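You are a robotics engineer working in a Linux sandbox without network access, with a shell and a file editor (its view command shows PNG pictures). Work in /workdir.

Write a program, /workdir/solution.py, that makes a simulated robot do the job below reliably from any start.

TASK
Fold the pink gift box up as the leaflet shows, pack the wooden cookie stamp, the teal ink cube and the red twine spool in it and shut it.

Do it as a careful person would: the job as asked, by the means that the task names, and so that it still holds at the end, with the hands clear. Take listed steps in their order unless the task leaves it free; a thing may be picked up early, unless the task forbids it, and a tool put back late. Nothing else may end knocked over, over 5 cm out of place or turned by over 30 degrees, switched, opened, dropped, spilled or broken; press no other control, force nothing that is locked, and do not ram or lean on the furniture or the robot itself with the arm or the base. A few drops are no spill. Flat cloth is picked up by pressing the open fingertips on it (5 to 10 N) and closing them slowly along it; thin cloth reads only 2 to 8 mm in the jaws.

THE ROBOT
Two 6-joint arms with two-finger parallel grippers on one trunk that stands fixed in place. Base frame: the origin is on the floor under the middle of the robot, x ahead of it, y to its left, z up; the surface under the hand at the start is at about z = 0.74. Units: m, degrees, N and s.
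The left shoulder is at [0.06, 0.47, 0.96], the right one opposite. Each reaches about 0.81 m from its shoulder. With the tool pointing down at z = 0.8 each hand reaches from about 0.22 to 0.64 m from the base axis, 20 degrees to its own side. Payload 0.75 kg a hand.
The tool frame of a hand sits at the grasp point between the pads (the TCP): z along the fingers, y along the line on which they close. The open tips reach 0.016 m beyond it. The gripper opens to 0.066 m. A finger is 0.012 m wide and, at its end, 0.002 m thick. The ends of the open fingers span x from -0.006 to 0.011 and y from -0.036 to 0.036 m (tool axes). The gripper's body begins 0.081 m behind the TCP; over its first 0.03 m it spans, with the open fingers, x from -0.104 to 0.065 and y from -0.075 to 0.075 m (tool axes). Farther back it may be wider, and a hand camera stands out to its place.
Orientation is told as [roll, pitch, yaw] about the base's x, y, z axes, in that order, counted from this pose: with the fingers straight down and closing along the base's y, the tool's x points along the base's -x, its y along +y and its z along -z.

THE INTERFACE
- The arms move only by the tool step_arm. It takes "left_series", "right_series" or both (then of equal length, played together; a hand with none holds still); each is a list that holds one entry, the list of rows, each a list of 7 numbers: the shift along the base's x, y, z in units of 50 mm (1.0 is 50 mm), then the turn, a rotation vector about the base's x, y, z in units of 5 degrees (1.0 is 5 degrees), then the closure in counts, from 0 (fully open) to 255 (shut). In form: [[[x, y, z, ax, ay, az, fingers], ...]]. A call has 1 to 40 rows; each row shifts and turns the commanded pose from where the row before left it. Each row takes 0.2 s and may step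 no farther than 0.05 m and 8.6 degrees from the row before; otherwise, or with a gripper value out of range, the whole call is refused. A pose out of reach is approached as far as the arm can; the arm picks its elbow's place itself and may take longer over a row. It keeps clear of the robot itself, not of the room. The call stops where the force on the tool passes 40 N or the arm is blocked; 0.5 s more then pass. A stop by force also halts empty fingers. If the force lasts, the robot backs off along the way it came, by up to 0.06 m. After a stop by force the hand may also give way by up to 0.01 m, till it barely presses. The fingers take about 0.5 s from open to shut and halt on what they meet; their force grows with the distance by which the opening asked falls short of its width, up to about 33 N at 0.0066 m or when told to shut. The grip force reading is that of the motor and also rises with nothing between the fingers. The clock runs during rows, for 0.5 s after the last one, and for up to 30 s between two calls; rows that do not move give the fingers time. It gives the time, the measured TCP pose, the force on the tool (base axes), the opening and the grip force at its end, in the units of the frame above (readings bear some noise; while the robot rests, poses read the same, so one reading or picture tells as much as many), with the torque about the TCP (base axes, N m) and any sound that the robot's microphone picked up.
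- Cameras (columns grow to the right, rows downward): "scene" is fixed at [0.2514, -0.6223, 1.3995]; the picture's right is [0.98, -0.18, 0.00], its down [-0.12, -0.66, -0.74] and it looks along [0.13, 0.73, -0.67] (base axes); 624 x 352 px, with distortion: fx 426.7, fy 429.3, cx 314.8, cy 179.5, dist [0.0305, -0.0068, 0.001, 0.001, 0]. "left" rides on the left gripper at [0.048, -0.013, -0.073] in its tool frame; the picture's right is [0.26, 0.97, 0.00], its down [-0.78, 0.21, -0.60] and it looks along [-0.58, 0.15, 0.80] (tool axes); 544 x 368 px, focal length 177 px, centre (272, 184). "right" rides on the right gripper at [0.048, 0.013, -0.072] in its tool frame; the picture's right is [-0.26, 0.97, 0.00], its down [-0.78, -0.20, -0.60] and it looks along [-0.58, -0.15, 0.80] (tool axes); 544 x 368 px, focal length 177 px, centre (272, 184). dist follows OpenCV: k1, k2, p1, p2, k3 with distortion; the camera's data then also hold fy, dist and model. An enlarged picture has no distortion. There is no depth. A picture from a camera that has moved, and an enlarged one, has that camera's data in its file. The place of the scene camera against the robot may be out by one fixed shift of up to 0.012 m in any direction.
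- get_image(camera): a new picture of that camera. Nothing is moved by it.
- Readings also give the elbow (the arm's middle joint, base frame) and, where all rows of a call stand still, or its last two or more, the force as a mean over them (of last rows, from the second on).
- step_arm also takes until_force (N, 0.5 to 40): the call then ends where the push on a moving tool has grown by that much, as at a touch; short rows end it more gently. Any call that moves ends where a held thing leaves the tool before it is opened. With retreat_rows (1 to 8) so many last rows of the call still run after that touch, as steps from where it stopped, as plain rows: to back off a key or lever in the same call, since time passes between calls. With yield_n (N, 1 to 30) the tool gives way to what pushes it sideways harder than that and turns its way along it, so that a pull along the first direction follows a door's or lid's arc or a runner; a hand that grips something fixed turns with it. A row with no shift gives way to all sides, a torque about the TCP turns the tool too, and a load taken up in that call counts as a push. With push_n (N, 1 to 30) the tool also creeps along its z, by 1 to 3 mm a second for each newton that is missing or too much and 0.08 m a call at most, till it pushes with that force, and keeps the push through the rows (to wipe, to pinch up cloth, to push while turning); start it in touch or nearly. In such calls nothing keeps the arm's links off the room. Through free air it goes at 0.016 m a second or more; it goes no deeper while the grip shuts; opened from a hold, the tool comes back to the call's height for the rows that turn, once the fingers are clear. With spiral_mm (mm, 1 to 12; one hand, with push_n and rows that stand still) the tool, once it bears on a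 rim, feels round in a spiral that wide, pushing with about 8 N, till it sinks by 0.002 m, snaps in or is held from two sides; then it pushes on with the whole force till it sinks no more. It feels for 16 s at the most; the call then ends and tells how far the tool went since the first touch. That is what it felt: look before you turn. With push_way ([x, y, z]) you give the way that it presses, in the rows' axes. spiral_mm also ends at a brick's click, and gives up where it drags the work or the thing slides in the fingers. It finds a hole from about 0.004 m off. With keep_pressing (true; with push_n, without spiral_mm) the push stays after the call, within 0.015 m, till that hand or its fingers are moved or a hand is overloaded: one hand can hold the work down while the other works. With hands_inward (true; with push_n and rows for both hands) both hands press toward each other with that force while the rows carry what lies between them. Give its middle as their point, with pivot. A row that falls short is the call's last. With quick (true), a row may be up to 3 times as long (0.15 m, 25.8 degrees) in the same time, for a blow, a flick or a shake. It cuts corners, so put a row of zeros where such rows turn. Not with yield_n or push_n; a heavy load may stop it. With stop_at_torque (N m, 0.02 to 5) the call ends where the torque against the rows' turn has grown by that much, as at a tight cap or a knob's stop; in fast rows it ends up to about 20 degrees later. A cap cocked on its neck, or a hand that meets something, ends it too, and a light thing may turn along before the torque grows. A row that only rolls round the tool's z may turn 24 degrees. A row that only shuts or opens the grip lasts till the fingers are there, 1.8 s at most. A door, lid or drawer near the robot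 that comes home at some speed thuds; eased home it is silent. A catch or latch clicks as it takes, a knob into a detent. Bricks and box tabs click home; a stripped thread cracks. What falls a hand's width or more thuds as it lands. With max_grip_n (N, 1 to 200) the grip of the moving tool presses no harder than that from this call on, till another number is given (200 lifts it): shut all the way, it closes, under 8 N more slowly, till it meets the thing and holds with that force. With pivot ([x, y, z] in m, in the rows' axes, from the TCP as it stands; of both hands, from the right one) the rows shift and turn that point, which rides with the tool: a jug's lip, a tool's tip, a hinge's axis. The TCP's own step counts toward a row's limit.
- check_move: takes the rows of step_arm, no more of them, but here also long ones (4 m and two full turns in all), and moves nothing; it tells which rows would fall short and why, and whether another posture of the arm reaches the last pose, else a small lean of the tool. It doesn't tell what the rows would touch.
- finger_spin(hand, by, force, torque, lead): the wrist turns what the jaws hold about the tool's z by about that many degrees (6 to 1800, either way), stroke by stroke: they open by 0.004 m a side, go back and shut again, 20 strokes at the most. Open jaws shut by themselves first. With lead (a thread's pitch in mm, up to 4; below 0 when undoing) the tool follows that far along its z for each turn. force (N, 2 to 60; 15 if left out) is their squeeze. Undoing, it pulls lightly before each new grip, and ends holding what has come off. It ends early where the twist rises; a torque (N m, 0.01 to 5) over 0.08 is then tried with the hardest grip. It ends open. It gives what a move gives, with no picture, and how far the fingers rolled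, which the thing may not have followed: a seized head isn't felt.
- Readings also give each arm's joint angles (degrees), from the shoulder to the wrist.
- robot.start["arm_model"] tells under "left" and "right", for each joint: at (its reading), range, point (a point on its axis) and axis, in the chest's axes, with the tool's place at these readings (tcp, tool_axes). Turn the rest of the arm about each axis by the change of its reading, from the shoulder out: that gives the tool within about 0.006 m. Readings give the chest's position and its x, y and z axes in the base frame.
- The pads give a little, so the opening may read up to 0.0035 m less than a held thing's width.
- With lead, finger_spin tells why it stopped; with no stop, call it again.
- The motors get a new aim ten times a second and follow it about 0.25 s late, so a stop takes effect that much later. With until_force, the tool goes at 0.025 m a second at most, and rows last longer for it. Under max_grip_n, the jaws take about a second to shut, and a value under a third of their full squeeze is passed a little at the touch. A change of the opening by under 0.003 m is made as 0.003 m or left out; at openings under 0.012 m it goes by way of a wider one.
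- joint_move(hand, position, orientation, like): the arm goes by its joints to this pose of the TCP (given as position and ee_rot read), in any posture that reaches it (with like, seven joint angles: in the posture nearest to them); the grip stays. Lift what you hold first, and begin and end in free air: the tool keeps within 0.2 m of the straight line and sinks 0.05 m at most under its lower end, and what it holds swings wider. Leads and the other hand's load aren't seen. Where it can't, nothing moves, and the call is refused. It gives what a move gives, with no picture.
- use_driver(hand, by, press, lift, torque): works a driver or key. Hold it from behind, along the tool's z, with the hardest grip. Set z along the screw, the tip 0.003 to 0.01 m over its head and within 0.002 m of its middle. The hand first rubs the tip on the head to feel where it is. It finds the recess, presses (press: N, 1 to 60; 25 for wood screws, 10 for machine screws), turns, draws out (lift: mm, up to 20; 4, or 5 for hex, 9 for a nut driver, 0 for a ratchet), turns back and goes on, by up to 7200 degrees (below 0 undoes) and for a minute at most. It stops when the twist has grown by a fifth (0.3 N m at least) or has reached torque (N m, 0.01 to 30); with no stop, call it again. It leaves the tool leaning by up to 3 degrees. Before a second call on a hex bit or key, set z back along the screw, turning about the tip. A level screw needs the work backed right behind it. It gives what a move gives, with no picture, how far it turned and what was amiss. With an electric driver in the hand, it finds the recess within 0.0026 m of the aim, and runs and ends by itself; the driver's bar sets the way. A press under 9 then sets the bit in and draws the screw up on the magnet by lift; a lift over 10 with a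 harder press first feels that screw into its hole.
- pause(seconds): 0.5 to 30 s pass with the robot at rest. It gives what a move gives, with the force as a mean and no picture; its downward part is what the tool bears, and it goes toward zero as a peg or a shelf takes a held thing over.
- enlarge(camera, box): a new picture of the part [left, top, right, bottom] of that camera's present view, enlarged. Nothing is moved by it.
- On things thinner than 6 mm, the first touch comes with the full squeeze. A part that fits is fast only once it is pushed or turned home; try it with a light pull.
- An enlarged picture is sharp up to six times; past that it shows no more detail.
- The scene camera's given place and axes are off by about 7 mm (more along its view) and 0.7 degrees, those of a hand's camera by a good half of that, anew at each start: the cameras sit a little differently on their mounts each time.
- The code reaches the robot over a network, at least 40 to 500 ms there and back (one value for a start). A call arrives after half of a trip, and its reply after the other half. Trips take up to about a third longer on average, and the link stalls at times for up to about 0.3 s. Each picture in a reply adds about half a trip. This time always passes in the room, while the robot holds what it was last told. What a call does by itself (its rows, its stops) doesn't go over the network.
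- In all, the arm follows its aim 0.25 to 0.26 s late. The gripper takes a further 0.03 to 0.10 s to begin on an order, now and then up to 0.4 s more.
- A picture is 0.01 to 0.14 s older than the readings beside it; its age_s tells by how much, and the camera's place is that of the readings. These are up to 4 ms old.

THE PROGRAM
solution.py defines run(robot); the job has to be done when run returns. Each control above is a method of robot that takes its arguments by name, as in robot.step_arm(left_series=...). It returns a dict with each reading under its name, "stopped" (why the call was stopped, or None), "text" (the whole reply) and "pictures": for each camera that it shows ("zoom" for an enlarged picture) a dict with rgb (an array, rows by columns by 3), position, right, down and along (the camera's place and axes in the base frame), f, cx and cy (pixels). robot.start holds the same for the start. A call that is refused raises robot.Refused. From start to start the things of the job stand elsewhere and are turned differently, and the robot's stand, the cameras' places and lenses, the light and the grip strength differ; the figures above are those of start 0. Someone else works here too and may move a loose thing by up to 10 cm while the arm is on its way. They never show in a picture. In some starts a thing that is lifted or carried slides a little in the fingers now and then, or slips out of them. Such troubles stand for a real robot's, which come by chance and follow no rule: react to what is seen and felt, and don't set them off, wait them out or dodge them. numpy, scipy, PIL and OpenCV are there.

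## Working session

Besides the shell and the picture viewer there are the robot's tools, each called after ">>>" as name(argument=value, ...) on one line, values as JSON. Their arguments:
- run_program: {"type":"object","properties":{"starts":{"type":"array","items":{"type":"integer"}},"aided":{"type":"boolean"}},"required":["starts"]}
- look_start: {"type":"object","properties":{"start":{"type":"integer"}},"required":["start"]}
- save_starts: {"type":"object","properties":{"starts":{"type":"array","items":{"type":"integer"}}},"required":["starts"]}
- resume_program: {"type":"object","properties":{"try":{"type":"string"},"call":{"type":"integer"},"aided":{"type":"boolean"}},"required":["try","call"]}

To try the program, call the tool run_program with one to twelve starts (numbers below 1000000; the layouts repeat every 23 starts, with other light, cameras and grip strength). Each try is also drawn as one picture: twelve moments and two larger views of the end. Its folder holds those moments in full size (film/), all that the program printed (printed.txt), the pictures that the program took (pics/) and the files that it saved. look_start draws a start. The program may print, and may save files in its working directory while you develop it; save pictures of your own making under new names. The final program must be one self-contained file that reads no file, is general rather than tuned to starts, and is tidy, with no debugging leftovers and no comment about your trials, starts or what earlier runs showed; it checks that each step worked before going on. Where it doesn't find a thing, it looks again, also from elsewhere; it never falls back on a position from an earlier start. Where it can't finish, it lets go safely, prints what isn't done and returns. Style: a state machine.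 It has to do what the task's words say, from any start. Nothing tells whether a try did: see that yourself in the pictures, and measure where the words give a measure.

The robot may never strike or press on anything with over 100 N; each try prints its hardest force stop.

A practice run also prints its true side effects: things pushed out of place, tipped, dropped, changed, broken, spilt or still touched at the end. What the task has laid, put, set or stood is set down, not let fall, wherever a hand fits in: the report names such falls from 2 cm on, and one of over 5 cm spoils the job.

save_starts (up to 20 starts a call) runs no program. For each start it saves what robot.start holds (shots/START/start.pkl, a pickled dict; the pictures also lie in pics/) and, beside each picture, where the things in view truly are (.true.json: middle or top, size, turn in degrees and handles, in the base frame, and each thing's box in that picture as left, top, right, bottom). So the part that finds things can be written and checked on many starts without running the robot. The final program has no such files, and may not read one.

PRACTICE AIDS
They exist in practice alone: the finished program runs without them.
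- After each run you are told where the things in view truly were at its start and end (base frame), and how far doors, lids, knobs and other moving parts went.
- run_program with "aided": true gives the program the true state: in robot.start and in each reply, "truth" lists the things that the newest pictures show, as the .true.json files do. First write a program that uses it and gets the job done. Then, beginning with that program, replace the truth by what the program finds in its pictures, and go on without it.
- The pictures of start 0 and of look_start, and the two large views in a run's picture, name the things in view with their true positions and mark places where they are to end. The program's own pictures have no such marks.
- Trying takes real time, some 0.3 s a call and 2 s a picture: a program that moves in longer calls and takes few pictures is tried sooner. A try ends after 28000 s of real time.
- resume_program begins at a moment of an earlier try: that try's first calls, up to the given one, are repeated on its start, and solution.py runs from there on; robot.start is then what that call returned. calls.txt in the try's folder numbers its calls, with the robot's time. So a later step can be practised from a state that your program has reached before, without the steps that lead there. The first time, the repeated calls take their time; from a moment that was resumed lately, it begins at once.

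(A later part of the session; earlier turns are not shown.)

```bash
cd /workdir; cat src/g_job.py
```

```text
def station(x, y, yaw):
    return np.array([x, y, np.radians(yaw)])


BACK_STATION = station(0.295, 0.24, -3)
FRONT_STATION = station(0.352, 0.245, -62)
EAR_STATIONS = {"left": station(0.368, 0.245, -32), "right": station(0.375, 0.22, -188)}
ROLL_STATIONS = {"left": FRONT_STATION, "right": EAR_STATIONS["right"]}
WING_SPOT = np.array([0.465, 0.35])        # where the left hand can work on the wing at any turn of the blank
BACK_ANGLE = 86.3
SWAYING = ("front", "back", "lid")         # creases that change without being worked on
FAR_EDGE = 0.605                           # the leaflet stands beyond this
RELAYS = [(0.26, -0.04), (0.3, -0.04), (0.26, -0.005), (0.3, -0.005), (0.35, -0.005),
          (0.27, 0.035), (0.31, 0.035), (0.35, 0.035), (0.4, 0.035)]
SEARCH_FOCI = [("right", 0.4, -0.2), ("right", 0.52, -0.14), ("left", 0.36, 0.03), ("left", 0.42, 0.2),
               ("right", 0.35, -0.36), ("left", 0.4, 0.38), ("right", 0.55, -0.3), ("left", 0.24, 0.2)]


class Job:
    """The state machine: each state does one step, checks it and names the state to follow."""

    TRIES = 5

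    def __init__(self, robot):
        self.body = Body(robot)
        self.carton = None
        self.lenses = {}                       # for each hand a view that is blind only where its fingers are
        self.hold = None                       # the right hand's grip on the lid
        self.wing_holds = {}                   # for each hand that pinches a wing, its course
        self.side = "left"                     # the side that is being folded
        self.clicks = 0                        # how many were heard before that side
        self.places = {}                       # frames of the tops of the items outside the box
        self.unpacked = list(ITEMS)
        self.visits = Counter()

    def run(self, state=None):
        state = state or self.find_box
        while state:
            state = self.step(state)

    def step(self, state):
        self.stage = (state.__name__, self.side, len(self.unpacked))
        self.visits[self.stage] += 1
        if self.visits[self.stage] > self.TRIES * (3 if state == self.next_item else 1):
            return self.give_up(state)
        try:
            return state()
        except Exception as trouble:
            print(f"{state.__name__}: {trouble}")
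            self.recover(trouble)
            return self.next_item if state in (self.fetch_item, self.stow_item) else state

    @property
    def attempt(self):
        """How often the present state has been tried before."""
        return self.visits[self.stage] - 1

    # Seeing

    def observe(self, changes=None, place=None, arm=None):
        """Measure the box. Changes give, for each crease that was worked on, its likely, least and greatest angle."""
        arm, changes = arm or self.body.left, changes or {}
        expected = self.carton.bent({name: angles[0] for name, angles in changes.items()})
        self.carton = expected = expected if place is None else expected.moved(place)
        doubts, views = {name: angles[1:] for name, angles in changes.items() if angles[1:]}, []
        for pose in self.vantages(arm, expected, list(doubts)):
            views.append(self.body.look_from(arm, pose, self.carton))
            share, seen = track(views, expected, doubts)
            self.carton = expected.moved(seen.place).bent({name: seen.angles[name] for name in (*changes, *SWAYING)})
            if share > 0.7 and all(abs(seen.angles[name] - expected.angles[name]) < 25 for name in doubts):
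                break
        if share < 0.35:
            self.carton = expected
            raise Trouble("the box is not to be seen")
        return self.carton.angles

    def vantages(self, arm, carton, names):
        """Three poses, well apart, from which a hand sees the box and the named creases best."""
        middles = [apply(carton.flap(name), [0.03, 0, 0]) for name in names]
        focus = np.mean([apply(carton.base, [0, 0, 0.03])] * max(len(names), 1) + middles, 0)
        lens = self.lenses[arm]
        options = list(self.body.lookouts(arm, carton, [focus], (14, 36), [0.215]))
        if len(options) < 6:
            options += self.body.lookouts(arm, carton, [focus], (25, 48, 60), [0.26])
        rated = sorted(options, key=lambda option: np.log(vagueness(lens, lens.riding(option[0]), carton, names))
                       + 0.4 * np.abs(option[1] - arm.aim).max())
        chosen = []
        for pose, _ in rated:
            if all(apart(pose, other)[0] > 0.08 for other in chosen):
                chosen.append(pose)
        return chosen[:3]

    def overview(self, side, x, y, span=0.15):
        """A hand's view that shows as much as may be of the table around a point."""
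        def shortfall(option):
            pose, q = option
            hidden = 1 - lens.shows(lens.project(area, lens.riding(pose))).mean()
            return 4 * hidden + pose[2, 2] + 2 * pose[2, 3] + 0.1 * np.abs(q - arm.aim).max()

        arm = self.body.arms[side]
        lens, steps = self.lenses[arm], np.linspace(-span, span, 7)
        area = np.array(list(product(x + steps, y + steps, [TABLE])))
        options = self.body.lookouts(arm, self.carton, [[x, y, TABLE]], (8, 24, 40), (0.2, 0.29))
        return self.body.look_from(arm, min(options, key=shortfall)[0], self.carton)

    def spot(self, view, item, centre, span):
        """Note where a view shows an item, if it does."""
        score, place = spot_item(view, item, np.array([*centre[:2], TABLE + ITEM_HEIGHT + 0.002]), span)
        if score > 0.55:
            self.places[item] = place
        return score > 0.55

    def seek(self, items):
        """Look over the table till some items are found; gives the last view."""
        for side, x, y in SEARCH_FOCI:
            view = self.overview(side, x, y)
            items = [item for item in items if not self.spot(view, item, (x, y), 240)]
            self.fence()
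            if not items:
                return view
            self.body.park(self.body.arms[side], self.carton)
        raise Trouble(f"the {items[0].name} is not to be seen")

    def fence(self, but=None):
        """Keep the arms clear of the items on the table."""
        self.body.blocks = [(place, np.array([0.022, 0.022, 0.003])) for item, place in self.places.items() if item != but]

    # Holding and moving the box

    def bring(self, place):
        """See that the box, with its lid up, stands at a station."""
        off = np.abs(self.carton.place - place)
        if off[:2].max() < 0.022 and off[2] < np.radians(7):
            return
        if self.hold and off[2] < np.radians(45):
            self.hold.shift(self.carton.place, place, 12)
        else:
            self.let_go()
            carry(self.body, self.carton, [place])
        self.observe({"back": (self.carton.angles["back"], 50, 100)} if not self.hold else {}, place)

    def take_lid(self, force, height=48):
        """The right hand grips the lid over the wing that faces it."""
        if not self.hold:
            side = "left" if self.side == "right" else "right"
            self.hold = grip_lid(self.body, self.carton, side, force, height)
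            self.body.wary = False
            if not 0.001 < self.body.right.gap < 0.006:
                self.let_go()
                raise Trouble("the right hand has missed the lid")
            return True

    def square_back(self):
        """Stand the back wall just short of upright: else its ears, or its own edge, get in the way of a side."""
        aim = BACK_ANGLE + np.where(self.carton.angles["back"] < BACK_ANGLE, 3, -1)
        for _ in range(4):
            if self.side == "right" or abs(self.carton.angles["back"] - BACK_ANGLE) < 2.3:
                break
            pull_upright(self.hold, self.carton, aim)
            aim += BACK_ANGLE - self.observe({"back": (BACK_ANGLE, 70, 100), "lid": (3,)})["back"]

    def let_go(self, park=True):
        if self.hold:
            hold, self.hold = self.hold, None
            hold.let_go(0.1)
            self.body.wary = not self.wing_holds
            if park:
                self.body.park(self.body.right, self.carton)

    def clear_hand(self, arm):
        """Open a hand and draw it back."""
        self.body.press(arm, 0 * Z)
        self.body.squeeze(arm, min(arm.gap + 0.025, OPEN_GAP), 3)
        self.body.move(arm, [raised(backed(arm.target, 0.04), 0.02)], 0.06)

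    def recover(self, trouble):
        """Free the working hands and measure the box anew."""
        try:
            if not isinstance(trouble, Moved):
                for arm in self.body.arms.values():
                    if arm not in self.wing_holds and not (self.hold and arm is self.hold.arm):
                        self.clear_hand(arm)
            if len(self.lenses) == 2:
                arm = self.body.right if self.body.left in self.wing_holds else self.body.left
                self.observe(arm=arm)
        except Exception as further:
            print(f"recovering: {further}")

    def give_up(self, state):
        for arm in self.body.arms.values():
            try:
                self.clear_hand(arm)
                self.body.park(arm, self.carton)
            except Exception as trouble:
                print(f"letting go: {trouble}")
        print(f"Not done: the step {state.__name__} and those after it.")

    # States

    def find_box(self):
        views = [self.body.look(camera) for camera in ("scene", *SIDES)]
        carton = sweep(views, Carton((0.38, 0.12, 0)), PANELS, 0.3, 180, 0.03)
        self.carton = sweep(views, carton, PANELS, 0.05, 12, 0.01)
        return self.calibrate

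    def calibrate(self):
        """Both hands look at the flat blank from many sides, which tells where hands and cameras truly are."""
        body, found = self.body, []
        for arm in (body.right, body.left):
            body.park(body.other(arm), self.carton)
            foci = apply(self.carton.base, np.array([(0, 130, 0), (-30, 60, 0), (130, 70, 0)]) * [MM, sign_of(arm.side) * MM, 0])
            options = list(body.lookouts(arm, self.carton, foci, (8, 28, 45), (0.1, 0.17)))
            views = [body.look_from(arm, pose, self.carton) for pose in spread_out(options, arm.aim, 7)]
            found += [rims for view in views if (rims := lock_on(view, self.carton))]
            self.lenses[arm] = views[0]
            views[0].blind = np.minimum.reduce([view.blind for view in views])
        place, misfit = calibrate([body.left, body.right], found, self.carton.place)
        if misfit > 0.45 or min(sum(rims.view.arm is arm for rims in found) for arm in self.lenses) < 5:
            self.lenses.clear()
            return self.find_box
        for arm, lens in self.lenses.items():
            lens.pose = lens.corrected(arm.offset, arm.mount)
        self.carton = Carton(place)
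        return self.find_items

    def find_items(self):
        self.seek(ITEMS)
        self.body.park(self.body.right, self.carton)
        return self.lay_out

    def lay_out(self):
        """Drag the blank till its left wing is in easy reach."""
        body, carton = self.body, self.carton
        way = WING_SPOT - apply(carton.base, [0.18, 0.106, 0])[:2]
        way[0] = min(way[0], max(FAR_EDGE - apply(carton.base, np.c_[OUTLINE, 0 * OUTLINE[:, 0]])[:, 0].max(), 0))
        costs = []
        for courses in (pinch_courses(carton, "left wing", 54.5, -11, 40), wing_courses(carton, BACK_STATION)):
            body.choose(body.left, courses, carton, PANELS, 4)
            costs.append(body.cost)
        if max(costs) < 0.25 or np.linalg.norm(way) < 0.02:
            return self.crease_wing
        place = carton.place + [*way, 0]
        drag(body, carton, [place])
        self.observe(place=place)
        return self.lay_out

    def crease_wing(self):
        pinch_up(self.body, self.carton, "left wing", 54.5, -11, 40)
        angles = self.observe({"left wing": (20, 0, 40)})
        return self.raise_back if angles["left wing"] > 14 else self.lay_out

    def raise_back(self):
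        if not raise_back_wall(self.body, self.carton, BACK_STATION):
            self.observe({"left wing": (self.carton.angles["left wing"], 0, 40)})
            return self.crease_wing
        self.carton = Carton(BACK_STATION, {"back": 76})
        self.body.park(self.body.right, self.carton)
        angles = self.observe({"back": (76, 0, 100), "left wing": (0, -10, 40)})
        return self.crease_front if angles["back"] > 50 else self.lay_out

    def crease_front(self):
        self.let_go()
        self.bring(FRONT_STATION)
        rest = self.carton.angles["front"]
        pinch_up(self.body, self.carton, "front", 62.7, -15, 24 if rest < 5 else 34)
        angles = self.observe({"front": (rest + 10, 0, 45), "back": (self.carton.angles["back"], 50, 90)})
        return self.erect_front if angles["front"] > 15 else self.crease_front

    def erect_front(self):
        if self.take_lid(16):
            self.observe({"back": (self.carton.angles["back"], 50, 90)})
        erect_front_wall(self.body, self.carton)
        front = self.observe({"front": (63, 0, 90)})["front"]
        return self.set_front if front > 45 else self.erect_front if front > 12 else self.crease_front

    def set_front(self):
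        push_front_wall(self.body, self.carton, 155 + 3 * self.attempt)
        ears = {side + " front ear": (-30, -60, 0) for side in SIDES}
        if self.observe({"front": (90, 50, 110)} | ears)["front"] < 86:
            return self.set_front
        return self.fold_back_ear

    def fold_ear(self, end):
        """Tells whether the ear stays in."""
        self.bring(EAR_STATIONS[self.side])
        self.take_lid(12)
        self.square_back()
        name = f"{self.side} {end} ear"
        push_ear(self.body, self.body.left, self.carton, self.side, end, 156 + 4 * min(self.attempt, 2))
        return self.observe({name: (85, -45, 105)})[name] > 72

    def fold_back_ear(self):
        return self.fold_front_ear if self.fold_ear("back") else self.fold_back_ear

    def fold_front_ear(self):
        return self.curl_side if self.fold_ear("front") else self.fold_front_ear

    def curl_side(self):
        curl_side(self.body, self.hold, self.carton, self.side)
        outer, top, inner = side_panels_of(self.side)[:3]
        angles = self.observe({outer: (50, 0, 80), top: (22, 0, 50), inner: (0, -15, 30)})
        return self.square_walls if angles[outer] > 35 and angles[top] + angles[inner] > 8 else self.curl_side

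    def square_walls(self):
        """Stand the front and the back wall upright, or their ears would stick up into the fold of the side."""
        self.bring(ROLL_STATIONS[self.side])
        self.take_lid(12)
        self.square_back()
        if self.carton.angles["front"] < 85:
            push_front_wall(self.body, self.carton, 97 + 5 * self.attempt)
            self.observe({"front": (88, 70, 100)})
            return self.square_walls if self.attempt < 2 else self.roll_side
        return self.roll_side

    def roll_side(self):
        outer, top, inner, *ears = side_panels_of(self.side)
        if self.body.clicks == self.clicks:
            roll_side(self.body, self.carton, self.side)
        if self.body.clicks == self.clicks:
            self.observe({outer: (60, 20, 95), top: (50, 0, 100), inner: (45, -10, 110)})
            return self.square_walls
        rolled = {outer: (90,), top: (85,), inner: (95,), "front": (90,), "back": (90,)} | {ear: (90,) for ear in ears}
        self.observe(rolled)
        self.let_go()
        if self.side == "right":
            return self.next_item
        self.side, self.clicks = "right", self.body.clicks
        self.observe()
        return self.fold_back_ear

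    def next_item(self):
        """Decide what the first unpacked item needs."""
        if not self.unpacked:
            return self.crease_tuck
        item = self.unpacked[0]
        if item not in self.places:
            self.seek([item])
        if self.inside(self.places[item]):
            self.places.pop(self.unpacked.pop(0))
            return self.next_item
        self.fence(item)
        fetched = self.visits["fetch_item", self.side, len(self.unpacked)]
        return self.stow_item if self.stow_cost(item, self.places[item]) < 0.7 + 0.6 * fetched else self.fetch_item

    def stow_cost(self, item, place):
        self.body.choose(self.body.left, stow_courses(item, place, self.carton), self.carton)
        return self.body.cost

    def inside(self, place):
        return (np.abs(apply(inverse(self.carton.base), place[:3, 3])[:2]) < [0.045, 0.07]).all()

    def reach_item(self, arm, item, courses):
        """Hover over an item till a look bears out its place; gives the course, or None if it is gone."""
        for _ in range(3):
            before = self.places.pop(item)
            course = self.body.travel(arm, courses(before), self.carton)
            view = self.body.look(arm.side)
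            if not self.spot(view, item, before[:3, 3], 130):
                return None
            if apart(before, self.places[item])[0] < 0.012:
                return self.body.travel(arm, courses(self.places[item]), self.carton)

    def fetch_item(self):
        body, item = self.body, self.unpacked[0]
        body.park(body.left, self.carton)
        body.park(body.right, self.carton)
        relays = product(RELAYS, range(-30, 60, 15 if item.width == item.size else 30))
        relays = sorted(relays, key=lambda relay: self.stow_cost(item, relayed(self.places[item], *relay)))
        view = self.overview("right", 0.33, 0, 0.1)
        relays = [(spot, spin) for spot, spin in relays if bare_table(view, spot)][:5]
        if not relays:
            raise Trouble("there is no free spot between the hands")
        course = self.reach_item(body.right, item, lambda place: fetch_courses(item, place, relays))
        if course:
            grasp = inverse(self.places.pop(item)) @ course.grip[0].pose
            if transfer(body, body.right, item, course):
                self.places[item] = course.leave[0].pose @ inverse(grasp)
        body.park(body.right, self.carton)
        return self.next_item

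    def stow_item(self):
        body, item = self.body, self.unpacked[0]
        self.observe()
        self.bring(ROLL_STATIONS["right"])
        course = self.reach_item(body.left, item, lambda place: stow_courses(item, place, self.carton))
        if course:
            del self.places[item]
            transfer(body, body.left, item, course)
            view = self.overview("left", *apply(self.carton.base, [-0.02, 0, 0])[:2], 0.06)
            self.spot(view, item, self.carton.place, 130)
            if track([view], self.carton, {})[0] < 0.6:
                self.observe()
        return self.next_item

    def crease_tuck(self):
        self.observe()
        self.bring(ROLL_STATIONS["right"])
        if self.take_lid(10, 92):
            self.observe()
        bend_tuck(self.body, self.carton)
        return self.fold_right_wing if self.observe({"tuck": (60, 0, 100)})["tuck"] > 40 else self.crease_tuck

    def fold_wing(self, arm, side, force):
        """Pinch a wing flat and hold the box by it; tells whether that worked."""
        name, course = side + " wing", flatten_wing(self.body, arm, self.carton, side)
        if not 0.0045 < arm.gap < 0.011:
            self.body.go({arm: course.release + course.leave}, 0.06)
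            self.observe({name: (60, -10, 110)}, arm=arm)
            return False
        self.body.press(self.body.other(arm), 0 * Z)
        self.body.press(arm, -force * Z)
        self.wing_holds[arm], self.carton = course, self.carton.bent({name: 172})
        return True

    def release_wing(self, arm, side):
        course = self.wing_holds.pop(arm)
        self.body.press(arm, 0 * Z)
        self.body.go({arm: course.release + course.leave}, 0.06)
        self.carton = self.carton.bent({side + " wing": 104})

    def fold_right_wing(self):
        if not self.fold_wing(self.body.left, "right", 16):
            return self.fold_right_wing
        self.let_go(park=False)
        self.observe({"left wing": (10, -10, 35)}, arm=self.body.right)
        return self.fold_left_wing

    def fold_left_wing(self):
        if not self.fold_wing(self.body.right, "left", 8):
            return self.fold_left_wing
        self.release_wing(self.body.left, "right")
        self.observe({"right wing": (104, 60, 120), "tuck": (self.carton.angles["tuck"], 30, 100)})
        return self.shut_lid

    def shut_lid(self):
        body = self.body
        course = grip_corner(body, self.carton)
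        if body.left.gap < 0.025:
            raise Trouble("the left hand has missed the tuck")
        self.release_wing(body.right, "left")
        swing_lid_shut(body, course)
        body.park(body.right, self.carton)
        return self.check_lid

    def check_lid(self):
        lid = self.observe({"tuck": (90,), "lid": (90, 0, 95)})["lid"]
        self.body.park(self.body.left, self.carton)
        print("The box is packed and shut." if lid > 85 else "Not done: the lid is not shut.")


def spread_out(options, start, count):
    """Of some poses with their joint angles, so many that differ most, in an order that keeps the way short."""
    angles = np.array([q for _, q in options])
    weighted = angles * [2, 2, 2, 1, 1.3, 0.6]
    picks = [cdist([start], angles).argmin()]
    while len(picks) < count:
        picks.append(cdist(weighted[picks], weighted).min(0).argmax())
    order = picks[:1]
    while len(order) < len(set(picks)):
        order.append(min(set(picks) - set(order), key=lambda k: np.abs(angles[k] - angles[order[-1]]).max()))
    return [options[k][0] for k in order]


def run(robot):
    Job(robot).run()
```

```bash
cd /workdir; cat src/a_geometry.py src/b_arm.py src/c_blank.py
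```

```text
import re
from collections import Counter
from itertools import product
from typing import NamedTuple

import cv2
import numpy as np
from scipy.ndimage import map_coordinates
from scipy.spatial.distance import cdist
from scipy.spatial.transform import Rotation

MM = 0.001
TABLE = 0.74
CARD = 0.003
SIDES = ("left", "right")
X, Y, Z = np.eye(3)
DOWN = np.diag([-1.0, 1.0, -1.0])          # tool axes with the fingers straight down
TIP = np.array([0.0025, 0.0, 0.016])       # middle of the fingertips in the tool frame
OPEN_GAP = 0.066
STAND = (0.15, 0.83)                       # front edge and top of the plate that the arms stand on
GUARD = 0.022                              # the arms refuse to come nearer to it


def unit(v):
    v = np.asarray(v, float)
    return v / np.linalg.norm(v)


def cross(a, b):
    a, b = np.asarray(a, float), np.asarray(b, float)
    return a[..., [1, 2, 0]] * b[..., [2, 0, 1]] - a[..., [2, 0, 1]] * b[..., [1, 2, 0]]


def rotation(v):
    """Matrix of a rotation vector."""
    x, y, z = v
    angle = (x * x + y * y + z * z) ** 0.5
    if angle < 1e-12:
        return np.eye(3)
    k = np.array([[0, -z, y], [z, 0, -x], [-y, x, 0]]) / angle
    return np.eye(3) + np.sin(angle) * k + (1 - np.cos(angle)) * k @ k


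def turn(axis, degrees):
    return rotation(np.asarray(axis, float) * np.radians(degrees))


def rotvec(matrix):
    return Rotation.from_matrix(matrix).as_rotvec()


def frame(position=(0, 0, 0), axes=None):
    t = np.eye(4)
    t[:3, 3] = position
    if axes is not None:
        t[:3, :3] = axes
    return t


def apply(t, points):
    return np.asarray(points, float) @ t[:3, :3].T + t[:3, 3]


def inverse(t):
    return frame(-t[:3, :3].T @ t[:3, 3], t[:3, :3].T)


def blend(a, b, share):
    step = rotvec(b[:3, :3] @ a[:3, :3].T)
    return frame(a[:3, 3] + share * (b[:3, 3] - a[:3, 3]), rotation(share * step) @ a[:3, :3])


def apart(a, b):
    """Distance (m) and angle (degrees) between two frames."""
    cosine = (np.trace(a[:3, :3].T @ b[:3, :3]) - 1) / 2
    return np.linalg.norm(a[:3, 3] - b[:3, 3]), np.degrees(np.arccos(np.clip(cosine, -1, 1)))


def tool_axes(along, closing):
    """Tool axes with the fingers pointing along one direction and closing near another."""
    z = unit(along)
    y = unit(closing - np.dot(closing, z) * z)
    return np.column_stack([cross(y, z), y, z])


def discomfort(margins):
    """Cost of margins that are ample at 1 and used up at 0."""
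    return float((np.maximum(1 - np.array(margins), 0) ** 2).sum())


class Chain:
    """Kinematics of one arm, up to the middle of its fingertips."""

    JOINTS = [0, 1, 3, 4, 5, 6]

    def __init__(self, start, side):
        model = start["arm_model"][side]
        chest = np.array(start["chest position"])
        self.rest = np.radians(model["at"])[self.JOINTS]
        self.limits = np.radians(model["range"])[self.JOINTS]
        self.points = np.array(model["point"])[self.JOINTS] + chest
        self.axes = np.array([unit(model["axis"][j]) for j in self.JOINTS])
        axes = Rotation.from_matrix(np.array(model["tool_axes"]).T).as_matrix()
        self.tip = frame(np.array(model["tcp"]) + chest, axes) @ frame(TIP)
        self.upright = self.links(np.zeros(6))

    def links(self, q):
        """Tip frame, and each joint's point and axis."""
        r, t = np.eye(3), np.zeros(3)
        points, axes = np.empty((6, 3)), np.empty((6, 3))
        for j in range(6):
            points[j], axes[j] = r @ self.points[j] + t, r @ self.axes[j]
            r = r @ rotation(self.axes[j] * (q[j] - self.rest[j]))
            t = points[j] - r @ self.points[j]
        return frame(t, r) @ self.tip, points, axes

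    def forward(self, q):
        return self.links(q)[0]

    def jacobian(self, q):
        pose, points, axes = self.links(q)
        return pose, np.vstack([cross(axes, pose[:3, 3] - points).T, axes.T])

    def droop(self, q):
        """How far the arm's own weight pulls each joint past its command."""
        pose, points, axes = self.links(q)
        weights = [(1, 0.79, 0.3 * points[1] + 0.7 * points[2]), (2, 0.32, (points[2] + points[3]) / 2),
                   (3, 0.41, (points[3] + points[4]) / 2), (4, 0.12, points[4]),
                   (5, 0.6, apply(pose, [-0.015, 0, -0.115]))]
        torque = sum(cross(at - points, -9.81 * mass * Z) * (np.arange(6) <= last)[:, None]
                     for last, mass, at in weights)
        return (torque * axes).sum(1) * np.radians([0, 0.145, 0.19, 0.8, 0.8, 0])

    def solve(self, goal, q):
        """Joint angles nearest to q for a tip frame, and what is still missing (m)."""
        weights = np.array([1, 1, 1, 0.3, 0.3, 0.3])
        for _ in range(40):
            pose, jac = self.jacobian(q)
            miss = np.r_[goal[:3, 3] - pose[:3, 3], rotvec(goal[:3, :3] @ pose[:3, :3].T)] * weights
            if np.abs(miss).max() < 5e-6:
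                break
            jac = jac * weights[:, None]
            step = np.linalg.solve(jac.T @ jac + 1e-5 * np.eye(6), jac.T @ miss)
            q = np.clip(q + step * min(1, 0.4 / np.abs(step).max()), *self.limits.T)
        return q, np.linalg.norm(miss)

    def postures(self, poses):
        """Joint angles along some tip frames, and how badly the arm likes them (0 at best, 1 and more at a limit)."""
        poses = np.array(poses)
        tip, points, axes = self.upright
        upper, fore = points[2] - points[1], points[4] - points[2]
        a, b = np.linalg.norm(upper), np.linalg.norm(fore)
        reach = (poses @ np.r_[apply(inverse(tip), points[4]), 1])[:, :3] - points[1]
        d = np.linalg.norm(reach, axis=1)
        swing, slope = np.arctan2(reach[:, 1], reach[:, 0]), np.arccos(reach[:, 2] / d)
        shoulder = slope - np.arccos(np.clip((a * a + d * d - b * b) / (2 * a * d), -1, 1))
        forearm = slope + np.arccos(np.clip((b * b + d * d - a * a) / (2 * b * d), -1, 1))
        shoulder -= np.arctan2(upper[0], upper[2])
        wrist = Rotation.from_euler("ZY", np.c_[swing, forearm]).inv() * Rotation.from_matrix(
            poses[:, :3, :3] @ tip[:3, :3].T)
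        q = np.c_[swing, shoulder, forearm - shoulder, wrist.as_euler("ZYZ")]
        options = []
        for flip in (0, 1):
            option = q * [1, 1, 1, 1, 1 - 2 * flip, 1] + flip * np.pi * np.array([0, 0, 0, 1, 0, 1])
            rolls = np.unwrap(option[:, [3, 5]], axis=0)
            option[:, [3, 5]] = rolls - 2 * np.pi * np.round((rolls.max(0) + rolls.min(0)) / (4 * np.pi))
            option *= axes.sum(1).round()
            slack = np.degrees(np.minimum(option - self.limits[:, 0], self.limits[:, 1] - option)).min()
            whirl = np.degrees(np.abs(np.diff(option[:, 3]))).max(initial=0)
            ease = [(0.6 - d.max()) / 0.09, (d.min() - 0.17) / 0.08, slack / 15, 1.4 - whirl / 50,
                    0.3 + np.degrees(np.abs(option[:, 4])).min() / 30]
            options.append((discomfort(ease) + 0.01 * np.abs(option[:, 3]).mean(), option))
        return min(options, key=lambda pair: pair[0])


class Arm:
    """One arm: its calibration, its commanded pose and the play of its joints."""

    FRICTION = np.radians([0.2, 0.58, 0.45, 0.15, 0.1, 0.22])
    STIFFNESS = np.array([100, 390, 300, 60, 70, 20])

    def __init__(self, start, side):
        self.side = side
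        self.chain = Chain(start, side)
        self.offset = np.zeros(6)              # true joint angles less the readings
        self.mount = np.zeros(6)               # shift and turn of the camera on its mount
        self.read(start)
        self.command = frame(self.chain.forward(self.q - self.chain.droop(self.q))[:3, 3], DOWN)
        self.sag = np.zeros(6)                 # lead of the command that the model misses
        self.sense = np.zeros(6)               # which way each joint last went
        self.aim = self.q + self.offset
        self.strain = np.zeros(6)
        self.push = np.zeros(3)
        self.grip = 0
        self.astray = True                     # the command is not known exactly, as after a stop

    def read(self, reply):
        angles = Rotation.from_euler("xyz", reply[self.side + "_ee_rot"], degrees=True)
        self.reading = frame(reply[self.side + "_position"], angles.as_matrix() @ DOWN) @ frame(TIP)
        coarse = np.radians(reply[self.side + "_joint angles"])[Chain.JOINTS]
        pose, jac = self.chain.jacobian(coarse)
        miss = self.reading[:3, 3] - pose[:3, 3]
        self.q = coarse + jac[:3].T @ np.linalg.solve(jac[:3] @ jac[:3].T + 1e-4 * np.eye(3), miss)
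        self.gap = reply[self.side + "_finger_gap"]
        self.force = np.array(reply[self.side + "_ft_force"])

    @property
    def rest_pose(self):
        return frame([0.3, 0.4 if self.side == "left" else -0.3, 0.98], DOWN)

    @property
    def pose(self):
        """Where the fingertips truly are."""
        return self.chain.forward(self.q + self.offset)

    @property
    def target(self):
        """Where the fingertips were last sent."""
        return self.chain.forward(self.aim)

    def row(self, aim, grip, push):
        """The step_arm row for these true joint angles, this closure and this force on the work."""
        strain = self.chain.jacobian(aim)[1][:3].T @ push / self.STIFFNESS
        moved = aim + strain - self.aim - self.strain
        self.sense = np.clip(self.sense + moved / np.radians(0.06), -1, 1)
        self.aim, self.strain, self.grip, self.push = aim, strain, grip, push
        lead = self.sag + strain + self.sense * self.FRICTION - self.chain.droop(aim)
        goal = self.chain.forward(aim - self.offset + lead)
        old, new = self.command @ frame(-TIP), goal @ frame(-TIP)
        self.command = goal
        shift = (new[:3, 3] - old[:3, 3]) / 0.05
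        spin = np.degrees(rotvec(new[:3, :3] @ old[:3, :3].T)) / 5
        return [float(v) for v in np.r_[shift, spin]] + [int(round(grip))]

    def learn_sag(self, share):
        """After a move through free air, take up what the joints still lack."""
        self.sag = np.clip(self.sag + share * (self.aim - self.offset - self.q), -0.015, 0.015)

    def restart(self, sunk):
        """After a stop the command is the pose of that moment, from which the arm has sunk by a share of its droop."""
        self.command = self.chain.forward(self.q - sunk * self.chain.droop(self.q))
        self.aim, self.astray = self.q + self.offset, True
        self.sense, self.strain, self.push = np.zeros(6), np.zeros(6), np.zeros(3)


def mirrored(half):
    return half + [(x, -y) for x, y in half[::-1] if y != 0]


HALF_OUTLINE = [
    (-111.8, 0), (-113.1, 5), (-116.8, 8.6), (-121.7, 9.8), (-121.7, 90), (-119.5, 90), (-118.2, 120),
    (-104, 145), (-66.3, 145), (-61.5, 140.5), (-61, 93), (-59.5, 95), (-59.8, 157.5), (-56, 157.5),
    (-53.3, 224), (-42.5, 224), (-40, 226.6), (-22, 226.6), (-19.5, 224), (19.5, 224), (22, 226.6),
    (40, 226.6), (42.5, 224), (53.3, 224), (56, 157.5), (59.8, 157.5), (59.5, 95), (61, 93),
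    (61.5, 140.5), (66.3, 145), (104, 145), (118.2, 120), (119.5, 92), (122, 90), (124.5, 84),
    (126.5, 93), (130, 100.8), (140.4, 113.6), (154.3, 125.3), (172.5, 137), (211, 137), (230, 84),
    (238, 84), (238, 78.7), (272, 78.7), (282, 77), (290, 71), (294, 63), (295, 55), (295, 0)]
OUTLINE = np.array(mirrored(HALF_OUTLINE)) * MM


def lying(x, y, yaw):
    """Frame of a thing that lies on the table."""
    return frame([x, y, TABLE], rotation([0, 0, yaw]))


def side_panels(side, s):
    """The panels on one side of the blank: parent, a point of the crease, outward heading, corners."""
    ear = [(61, 90), (61.5, 140.5), (66.3, 145), (104, 145), (118.2, 120), (119.5, 90)]
    wing = [(124.5, 82.5), (126.5, 93), (130, 100.8), (140.4, 113.6), (154.3, 125.3), (172.5, 137),
            (211, 137), (230, 82.5)]
    panels = {
        "front ear": ("front", (-90, 90), [(-x, y) for x, y in ear]),
        "back ear": ("back", (90, 90), ear),
        "outer": ("base", (0, 93.3), [(-59.7, 93.3), (-59.7, 156.4), (59.7, 156.4), (59.7, 93.3)]),
        "top": (side + " outer", (0, 156.4), [(-56, 156.4), (-56, 163), (56, 163), (56, 156.4)]),
        "inner": (side + " top", (0, 163), [(-56, 163), (-53.3, 224), (53.3, 224), (56, 163)]),
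        "wing": ("lid", (180, 82.5), wing)}
    return {f"{side} {name}": (parent, (x, s * y), 90 * s, [(u, s * v) for u, v in corners])
            for name, (parent, (x, y), corners) in panels.items()}


PANELS = {
    "base": (None, (0, 0), 0, mirrored([(-59, 93.3), (59, 93.3)])),
    "front": ("base", (-59, 0), 180, mirrored([(-121.7, 90), (-59, 90)])),
    "back": ("base", (59, 0), 0, mirrored([(59, 90), (122, 90)])),
    "lid": ("back", (122, 0), 0, mirrored([(122, 82.5), (237, 82.5)])),
    "tuck": ("lid", (237, 0), 0, mirrored([(237, 78.7)] + HALF_OUTLINE[-6:-1])),
    **side_panels("left", 1), **side_panels("right", -1)}


def borders(corners):
    """Outward normals and distances of a convex panel's edges."""
    corners = np.array(corners) * MM
    normals = (np.roll(corners, -1, 0) - corners)[:, ::-1] * [1, -1]
    normals /= np.linalg.norm(normals, axis=1, keepdims=True)
    normals *= np.sign(((corners - corners.mean(0)) * normals).sum(1))[:, None]
    return normals, (corners * normals).sum(1)


BORDERS = {name: borders(panel[3]) for name, panel in PANELS.items()}


def family(name):
    """A panel and all that hang on it."""
    return [name] + [kin for child, panel in PANELS.items() if panel[0] == name for kin in family(child)]


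class Carton:
    """The box as far as it is folded: its place on the table and the angle of every crease."""

    def __init__(self, place, angles=None):
        self.place = np.array(place, float)
        self.angles = {name: 0.0 for name in PANELS} | (angles or {})
        self.frames = {}
        self.coming = []                       # later shapes that the arms are to leave room for

    def bent(self, angles):
        return Carton(self.place, self.angles | angles)

    @property
    def base(self):
        return lying(*self.place)

    def moved(self, place):
        return Carton(place, self.angles)

    @property
    def shown(self):
        """The panels that are not tucked away."""
        hidden = [f"{side} {name}" for side in SIDES for name in ("inner", "front ear", "back ear")
                  if self.angles[side + " top"] + self.angles[side + " inner"] > 165]
        if self.angles["lid"] > 80:
            hidden += ["left wing", "right wing", "tuck"]
        return [name for name in PANELS if name not in hidden]

    def crease(self, name):
        """Frame on a panel's crease, fixed to its parent: x outward, z to the inside of the fold."""
        parent, (x, y), heading, _ = PANELS[name]
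        return self.panel(parent) @ frame([x * MM, y * MM, 0], turn(Z, heading))

    def flap(self, name):
        """The crease's frame, turned with the panel."""
        return self.crease(name) @ frame(axes=turn(Y, -self.angles[name]))

    def panel(self, name):
        """Frame that takes a panel's points from the middle plane of the flat blank to their place."""
        parent, (x, y), heading, _ = PANELS[name]
        if parent is None:
            return self.base @ frame([0, 0, CARD / 2])
        if name not in self.frames:
            self.frames[name] = self.flap(name) @ inverse(frame([x * MM, y * MM, 0], turn(Z, heading)))
        return self.frames[name]

    def beside(self, name, points):
        """How far points lie beyond a panel's border, and how far to the inside of its middle plane."""
        local = apply(inverse(self.panel(name)), points)
        normals, distances = BORDERS[name]
        return (local[..., :2] @ normals.T - distances).max(-1), local[..., 2]


def rim_samples(step=0.004):
    """Points on the cut edges and creases of the flat blank: their panels, places, outward normals, and which are cut."""
    def between(a, b):
        count = int(np.linalg.norm(b - a) / step)
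        return [np.r_[a + (k + 0.5) / count * (b - a), 0] for k in range(count)]

    flat, samples = Carton((0, 0, 0)), []
    for a, b in zip(OUTLINE, np.roll(OUTLINE, -1, 0)):
        for point in between(a, b):
            owner = np.argmin([flat.beside(name, point)[0] for name in PANELS])
            samples.append((owner, point, cross(Z, unit(np.r_[b - a, 0])), True))
    for owner, (name, (parent, spot, heading, corners)) in enumerate(PANELS.items()):
        if parent:
            outward = turn(Z, heading) @ X
            ends = sorted(np.array(corners) * MM, key=lambda corner: corner @ outward[:2])[:2]
            for point, s in product(between(*ends), (1, -1)):
                point = point + (np.r_[spot, 0] * MM - point) @ outward * outward
                samples.append((owner, point, s * outward, False))
    return [np.array(column) for column in zip(*samples)]


RIM_PANELS, RIM_POINTS, RIM_NORMALS, RIM_CUT = rim_samples()
```

```bash
cd /workdir; cat src/e_motion.py src/d_witems.py
```

```text
class Trouble(Exception):
    """A step did not work."""


class Moved(Trouble):
    """A thing is not where it was seen."""


class Stance(NamedTuple):
    """Where a hand's fingertips are to be, its opening, and the force that it puts on the work."""
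    pose: np.ndarray
    gap: float
    push: np.ndarray = np.zeros(3)


class Course(list):
    """Stances in their order, with the stages that they make up as attributes."""

    def __init__(self, **stages):
        super().__init__(stance for stage in stages.values() for stance in stage)
        vars(self).update(stages)


def closure(gap):
    return 255 * (1 - np.clip(gap / OPEN_GAP, 0, 1))


def finger_size(depth):
    """Half the width, and the thickness, of a finger so many millimetres from its end."""
    return 6 + 24 * min(depth / 52, 1), 2 + 25 * min(depth / 52, 1)


def hand_balls():
    """Balls that fill a shut hand: centre in the tip frame, radius, and the way in which they open."""
    balls = []
    for depth, s, k in product((10, 20, 32, 46, 64, 84), (1, -1), (-1, 0, 1)):
        width, thickness = finger_size(depth)
        balls.append((k * (width - thickness / 2), s * thickness / 2, -depth, thickness / 2, s))
    balls += [(x, y, -114, 18, 0) for x, y in product((-15, 11), (-59, -30, 0, 30, 59))]
    balls += [(x, y, z, 16, 0) for x, y, z in product((-91, -65), (-10, 10), (-112, -135))]
    balls += [(47, y, -108, 17, 0) for y in (-14, 14)] + [(0, 0, z, 36, 0) for z in (-150, -185, -216)]
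    return np.array(balls) * [MM, MM, MM, MM, 0.5]


HAND_BALLS = hand_balls()
ARM_RADII = np.r_[HAND_BALLS[:, 3], [0.033] * 5]


def arm_balls(arm, q, gap):
    pose, joints, _ = arm.chain.links(q)
    forearm = joints[4] + np.linspace(0.15, 0.9, 5)[:, None] * (joints[2] - joints[4])
    return np.vstack([apply(pose, HAND_BALLS[:, :3] + gap * HAND_BALLS[:, 4:] * Y), forearm])


def room_left(centres, carton, touched=()):
    """Distance of points from the box's panels, but for those to be touched."""
    room = np.ones(centres.shape[:-1])
    for shape, name in product([carton, *carton.coming] if carton else (), PANELS):
        if name not in touched:
            beyond, height = shape.beside(name, centres)
            room = np.minimum(room, np.hypot(np.maximum(beyond, 0), height) - CARD / 2)
    return room


class Body:
    """Both arms and the cameras."""

    def __init__(self, robot):
        self.robot = robot
        self.arms = {side: Arm(robot.start, side) for side in SIDES}
        self.left, self.right = self.arms["left"], self.arms["right"]
        self.clicks = 0
        self.blocks = []                       # frames and half sizes of the things to keep clear of
        self.wary = True                       # the box lies loose, so somebody may have moved it

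    def call(self, name, **arguments):
        reply = getattr(self.robot, name)(**arguments)
        self.clicks += str(reply.get("heard")).count("click")
        if "left_position" in reply:
            for arm in self.arms.values():
                arm.read(reply)
        return reply

    def look(self, camera):
        self.call("pause", seconds=0.5)
        return View(self.call("get_image", camera=camera)["pictures"][camera], self.arms.get(camera))

    def trace(self, courses, speed):
        """Joint angles, closure and force for each row and arm, on straight lines through the stances."""
        paths = {arm: [] for arm in courses}
        last = {arm: Stance(arm.target, OPEN_GAP * (1 - arm.grip / 255), arm.push) for arm in courses}
        for stances in zip(*courses.values()):
            count = 1
            for arm, new in zip(courses, stances):
                distance, angle = apart(last[arm].pose, new.pose)
                count = max(count, distance / (0.2 * speed), angle / 6.5, abs(new.gap - last[arm].gap) / 0.022)
            count = int(np.ceil(count - 1e-6))
            for arm, new in zip(courses, stances):
                old, q = last[arm], paths[arm][-1][0] if paths[arm] else arm.aim
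                for share in np.arange(1, count + 1) / count:
                    q, miss = arm.chain.solve(blend(old.pose, new.pose, share), q)
                    if miss > 0.002:
                        raise Trouble(f"the {arm.side} hand does not reach {np.round(new.pose[:3, 3], 3)}")
                    gap, push = old.gap + share * (new.gap - old.gap), old.push + share * (new.push - old.push)
                    paths[arm].append((q, closure(gap), push))
                last[arm] = new
        return paths

    def play(self, paths, **options):
        """Run joint paths, given by arm. A stop for a thing that leaves the fingers, or for a row that falls barely
        short, is passed over; any other is trouble."""
        first, length = 0, max(len(path) for path in paths.values())
        while first < length:
            rows = range(first, min(first + 40, length))
            idle = {arm: (arm.aim, arm.push) for arm in self.arms.values() if arm not in paths}
            series = {arm.side + "_series": [[arm.row(*path[min(k, len(path) - 1)]) for k in rows]]
                      for arm, path in paths.items()}
            reply = self.call("step_arm", **series, **options)
            stopped, first = reply["stopped"], rows.stop
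            if "out of reach" in reply["text"] and not stopped:
                for arm in paths:
                    arm.restart(1.0)
                short = re.search(r"row (\d+): .*short by 0.0(0[0-4]\d*)? m and [0-5]\.\d+ deg", reply["text"])
                if not short:
                    raise Trouble("a hand fell short of its way")
                first = rows.start + int(short[1])
            if stopped:
                for arm in paths:
                    arm.restart(0.45)
                for arm, (aim, push) in idle.items():
                    arm.restart(1.0)
                    self.play({arm: [(aim, arm.grip, share * push) for share in (0.5, 1)]})
                if "left the tool" not in stopped:
                    raise Trouble("a hand was stopped on its way")
                first = rows.start + max(int(re.search(r"row (\d+)|$", stopped)[1] or 0) - 1, 1)

    def swing(self, arm, aim):
        """Go by the joints, which alone gets the wrist safely through its straight posture."""
        arm.row(aim, arm.grip, np.zeros(3))
        arm.astray = False
        goal = arm.command @ frame(-TIP)
        angles = Rotation.from_matrix(goal[:3, :3] @ DOWN).as_euler("xyz", degrees=True)
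        self.call("joint_move", hand=arm.side, position=goal[:3, 3].tolist(), orientation=angles.tolist(),
                  like=np.insert(np.degrees(aim - arm.offset), 2, 0).tolist())

    def go(self, courses, speed, **options):
        self.play(self.trace(courses, speed), **options)

    def move(self, arm, poses, speed=0.1, gap=None, push=(0, 0, 0), **options):
        gap = OPEN_GAP * (1 - arm.grip / 255) if gap is None else gap
        self.go({arm: [Stance(pose, gap, np.array(push, float)) for pose in poses]}, speed, **options)

    def follow(self, arm, stances, speed, lever=1.2, **options):
        """Go through stances at work that gives way together with the hand that holds it."""
        holder = self.other(arm)
        origin, shift = holder.pose[:3, 3], np.eye(4)
        for stance in stances:
            self.go({arm: [stance._replace(pose=shift @ stance.pose)]}, speed, **options)
            shift = frame(lever * (holder.pose[:3, 3] - origin) * [1, 1, 0])

    def other(self, arm):
        return self.left if arm is self.right else self.right

    def clearances(self, arm, path, gaps, carton, touched=()):
        """For each set of joint angles, the room around the arm; the fingertips may come down to the table."""
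        other = self.other(arm)
        centres = np.array([arm_balls(arm, q, gap) for q, gap in zip(path, gaps)])
        between = cdist(centres.reshape(-1, 3), arm_balls(other, other.aim, other.gap)) - ARM_RADII
        between = between.min(1).reshape(len(path), -1) - 0.012
        over_table = np.where(ARM_RADII > 0.01, centres[..., 2] - TABLE, 1)
        as_read = np.array([arm_balls(arm, q - arm.offset, OPEN_GAP) for q in path])
        stand = np.maximum(as_read[..., 0] - STAND[0], as_read[..., 2] - STAND[1]) - GUARD
        blocks = [(np.abs(apply(inverse(place), centres)) - half).max(-1) for place, half in self.blocks]
        rooms = [room_left(centres, carton, touched), between, over_table, stand, *blocks]
        return (np.minimum.reduce(rooms) - ARM_RADII).min(1)

    def choose(self, arm, courses, carton, touched=(), still=None):
        """Of some courses, the one that leaves the arm most at ease, and its first joint angles.
        The box lies still for so many stances."""
        rated = sorted(((*arm.chain.postures([s.pose for s in course]), course) for course in courses),
                       key=lambda entry: entry[0])
        best = (np.inf, None, None)
        for cost, path, course in rated:
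            if cost >= best[0]:
                break
            room = self.clearances(arm, path, [s.gap for s in course], carton, touched)[:still].min()
            best = min(best, (cost + discomfort([room / 0.01]), path[0], course), key=lambda entry: entry[0])
        self.cost = best[0]
        return best[2], arm.chain.solve(best[2][0].pose, best[1])[0]

    def route(self, arm, goal, gap, carton):
        """Joint angles, one set a row, of a way through free air to the goal's joint angles."""
        def lifted(q, height):
            here = arm.chain.forward(q)
            return arm.chain.solve(frame(height * Z) @ here @ frame([0, 0, -height / 3]), q)[0]

        def rows(corners):
            path = [corners[0]]
            for a, b in zip(corners, corners[1:]):
                frames = [arm.chain.forward(a + s * (b - a)) for s in np.linspace(0, 1, 7)]
                distance, angle = 6 * np.max([apart(*pair) for pair in zip(frames, frames[1:])], 0)
                count = int(np.ceil(max(distance / 0.035, angle / 7, np.degrees(np.abs(b - a).max()) / 10)))
                path += [a + (b - a) * (k + 1) / count for k in range(count)]
            return path

        rest = arm.chain.postures([arm.rest_pose])[1][0]
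        heights = sorted(product((0, 0.06, 0.14), repeat=2), key=sum)
        best = (-1, None)
        for via, (first, last) in product(([], [rest]), heights):
            path = rows([arm.aim, lifted(arm.aim, first), *via, lifted(goal, last), goal]) + [goal]
            room = self.clearances(arm, path, [gap] * len(path), carton)
            above = [apply(arm.chain.forward(q), [0, 0, 0])[2] - TABLE for q in path]
            room = np.minimum(room, above)
            best = max(best, (room.min() - min(0.015, room[0], room[-1]), path), key=lambda pair: pair[0])
            if best[0] > -0.002:
                break
        return best[1][1:]

    def travel(self, arm, courses, carton, touched=(), still=None):
        """Go through free air to the beginning of the best of some courses, and give that course."""
        course, goal = self.choose(arm, courses, carton, touched, still)
        if apart(arm.chain.forward(goal), course[0].pose)[0] > 0.002:
            raise Trouble(f"the {arm.side} hand does not reach {np.round(course[0].pose[:3, 3], 3)}")
        path = self.route(arm, goal, max(course[0].gap, arm.gap), carton)
        straight = [k for k, q in enumerate(path) if abs(q[4]) < np.radians(14)]
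        rows = [(q, closure(course[0].gap), np.zeros(3)) for q in path]
        if arm.astray and not straight:
            straight = [len(path) - 1]
        if straight:
            beyond = min(straight[-1] + 1, len(path) - 1)
            self.play({arm: rows[:straight[0]]})
            self.swing(arm, path[beyond])
            rows = rows[beyond:]
        self.play({arm: rows})
        return course

    def begin(self, arm, courses, carton, touched, still=None):
        """Travel to the best of some courses, and see that the box is still where it was."""
        course = self.travel(arm, courses, carton, touched, still)
        if self.wary:
            views = [self.look(arm.side)]
            share, count = agreement(views, refine(views, carton, carton.shown, (6, 4)), carton.shown, 3)
            if count > 20 and share < 0.45:
                raise Moved("the box is not where it was")
        return course

    def lookouts(self, arm, carton, foci, leans, distances):
        """Tip frames in easy reach, with their joint angles, in which a hand points at one of some foci."""
        for focus, heading, lean, roll, distance in product(foci, range(0, 360, 45), leans, range(0, 360, 90), distances):
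            pose = backed(frame(focus, hand_axes(heading, lean, roll)), distance)
            cost, path = arm.chain.postures([pose])
            if cost < 0.15 and path[0, 4] > 0 and self.clearances(arm, path, [OPEN_GAP], carton)[0] > 0.03:
                yield pose, path[0]

    def look_from(self, arm, pose, carton):
        self.travel(arm, [[Stance(pose, OPEN_GAP)]], carton)
        return self.look(arm.side)

    def park(self, arm, carton):
        self.travel(arm, [[Stance(arm.rest_pose, OPEN_GAP)]], carton)

    def press(self, arm, force, rows=3):
        """Bear on whatever the fingertips touch with this force."""
        shares = np.arange(1, rows + 1) / rows
        self.play({arm: [(arm.aim, arm.grip, arm.push + s * (force - arm.push)) for s in shares]})

    def squeeze(self, arm, gap, rows=4, **options):
        """Open or shut the fingers where the hand is."""
        self.play({arm: [(arm.aim, closure(gap), arm.push)] * rows}, **options)

    def settle(self, arm, within=0.0008, tries=3):
        """In free air, close in on the last target."""
        for _ in range(tries):
            if not within < apart(arm.pose, arm.target)[0] < 0.02:
                break
            lack = arm.aim - arm.offset - arm.q
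            arm.learn_sag(0.7)
            arm.sense = np.where(np.abs(lack) > np.radians(0.12), np.sign(lack), arm.sense)
            self.play({arm: [(arm.aim, arm.grip, arm.push)] * 2})




class Item(NamedTuple):
    """A thing to pack: its width and that of its top's colour (mm), that hue, and its spot and the hand's lean in the box."""
    name: str
    width: int
    size: int
    hue: tuple
    spot: tuple
    lean: float


ITEMS = (Item("teal ink cube", 34, 34, (0.19, 0.40), (27, 29), 22),
         Item("red twine spool", 38, 28, (0.67, 0.175), (27, -28), 22),
         Item("wooden cookie stamp", 40, 40, (0.385, 0.345), (-20, 0), 4))
ITEM_HEIGHT = 0.019


def top_view(view, place, span):
    """The view's colours in the level plane of a frame, one pixel a millimetre, and where they are known."""
    steps = np.arange(-span, span + 1) * MM
    points = apply(place, np.stack([*np.meshgrid(steps, steps), 0 * np.add.outer(steps, steps)], -1))
    pixels = view.project(points).astype(np.float32)
    known = cv2.remap(1 - view.blind, pixels, None, cv2.INTER_NEAREST) * (dots(points - view.pose[:3, 3], view.pose[:3, 2]) > 0.02)
    return cv2.remap(view.colour, pixels, None, cv2.INTER_LINEAR) + 0.02, known.astype(np.float32)


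def shifted(image, right, down):
    return np.roll(image, (-int(round(down)), -int(round(right))), (0, 1))


def likeness(item, colour, known):
    """For each pixel of a top view, how well the item's top fits there with its sides along the rows and columns."""
    shares, half = colour[..., :2] / colour.sum(-1, keepdims=True), item.size // 2
    if "wooden" not in item.name:
        away = np.linalg.norm(shares - item.hue, axis=-1) / np.linalg.norm(np.subtract(item.hue, 1 / 3))
        tint = (np.clip(2 - 2.5 * away, 0, 1) * np.clip(colour.max(-1) / (0.66 * max(item.hue)), 0, 1) ** 2).astype(np.float32)
        inner, outer = (cv2.boxFilter(tint, -1, (side, side), normalize=False) for side in (item.size + 1, item.size + 9))
        return (inner - 1.5 * (outer - inner)) / (0.8 * item.size ** 2)
    wood = cv2.blur((np.linalg.norm(shares - item.hue, axis=-1) < 0.042) * known, (item.size - 6,) * 2)
    shade = np.log(colour) * known[..., None]
    trusted = cv2.erode(known, np.ones((7, 7)))
    sides = 1.0
    for right, down in ((1, 0), (0, 1)):
        step = (shifted(shade, 2 * right, 2 * down) - shifted(shade, -2 * right, -2 * down)) * trusted[..., None]
        step = cv2.blur(step, (1 + (item.size - 6) * down, 1 + (item.size - 6) * right))
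        step = 1.3 - 0.195 / (np.linalg.norm(step, axis=-1) + 0.15)
        sides = sides * shifted(step, half * right, half * down) * shifted(step, -half * right, -half * down)
    light, sectors = shade.mean(-1), []
    for angle in np.radians(np.arange(0, 360, 22.5)):
        inside, ring, outside = (shifted(light, r * np.cos(angle), r * np.sin(angle)) for r in (12.5, 15.5, 18.5))
        sectors.append(np.clip((np.minimum(inside, outside) - ring) / 0.04, -0.5, 1))
    return wood ** 2 * (0.6 * np.sqrt(sides) + 0.6 * np.maximum(np.mean(sectors, 0), 0))


def spot_item(view, item, centre, span):
    """How well, and at which place, an item is best seen within a span (mm) about a point at the height of its top."""
    def best(centre, span, yaws):
        options = []
        for yaw in yaws:
            place, border = frame(centre, turn(Z, yaw)), item.size // 2 + 6
            fit = likeness(item, *top_view(view, place, span + border))[border:-border, border:-border]
            row, column = np.unravel_index(cv2.GaussianBlur(fit, (0, 0), 1).argmax(), fit.shape)
            options.append((fit[row, column], place @ frame([(column - span) * MM, (row - span) * MM, 0])))
        return max(options, key=lambda option: option[0])

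    place = best(centre, span, range(0, 90, 15))[1]
    return best(place[:3, 3], 6, range(0, 90, 3))


def bare_table(view, spot):
    """Whether the view shows nothing but the table top around a spot."""
    colour, known = top_view(view, lying(*spot, 0), 42)
    tint = np.abs(colour[..., 0] - colour[..., 2]) / colour.sum(-1)
    return ((tint < 0.085) * known).mean() > 0.97
```

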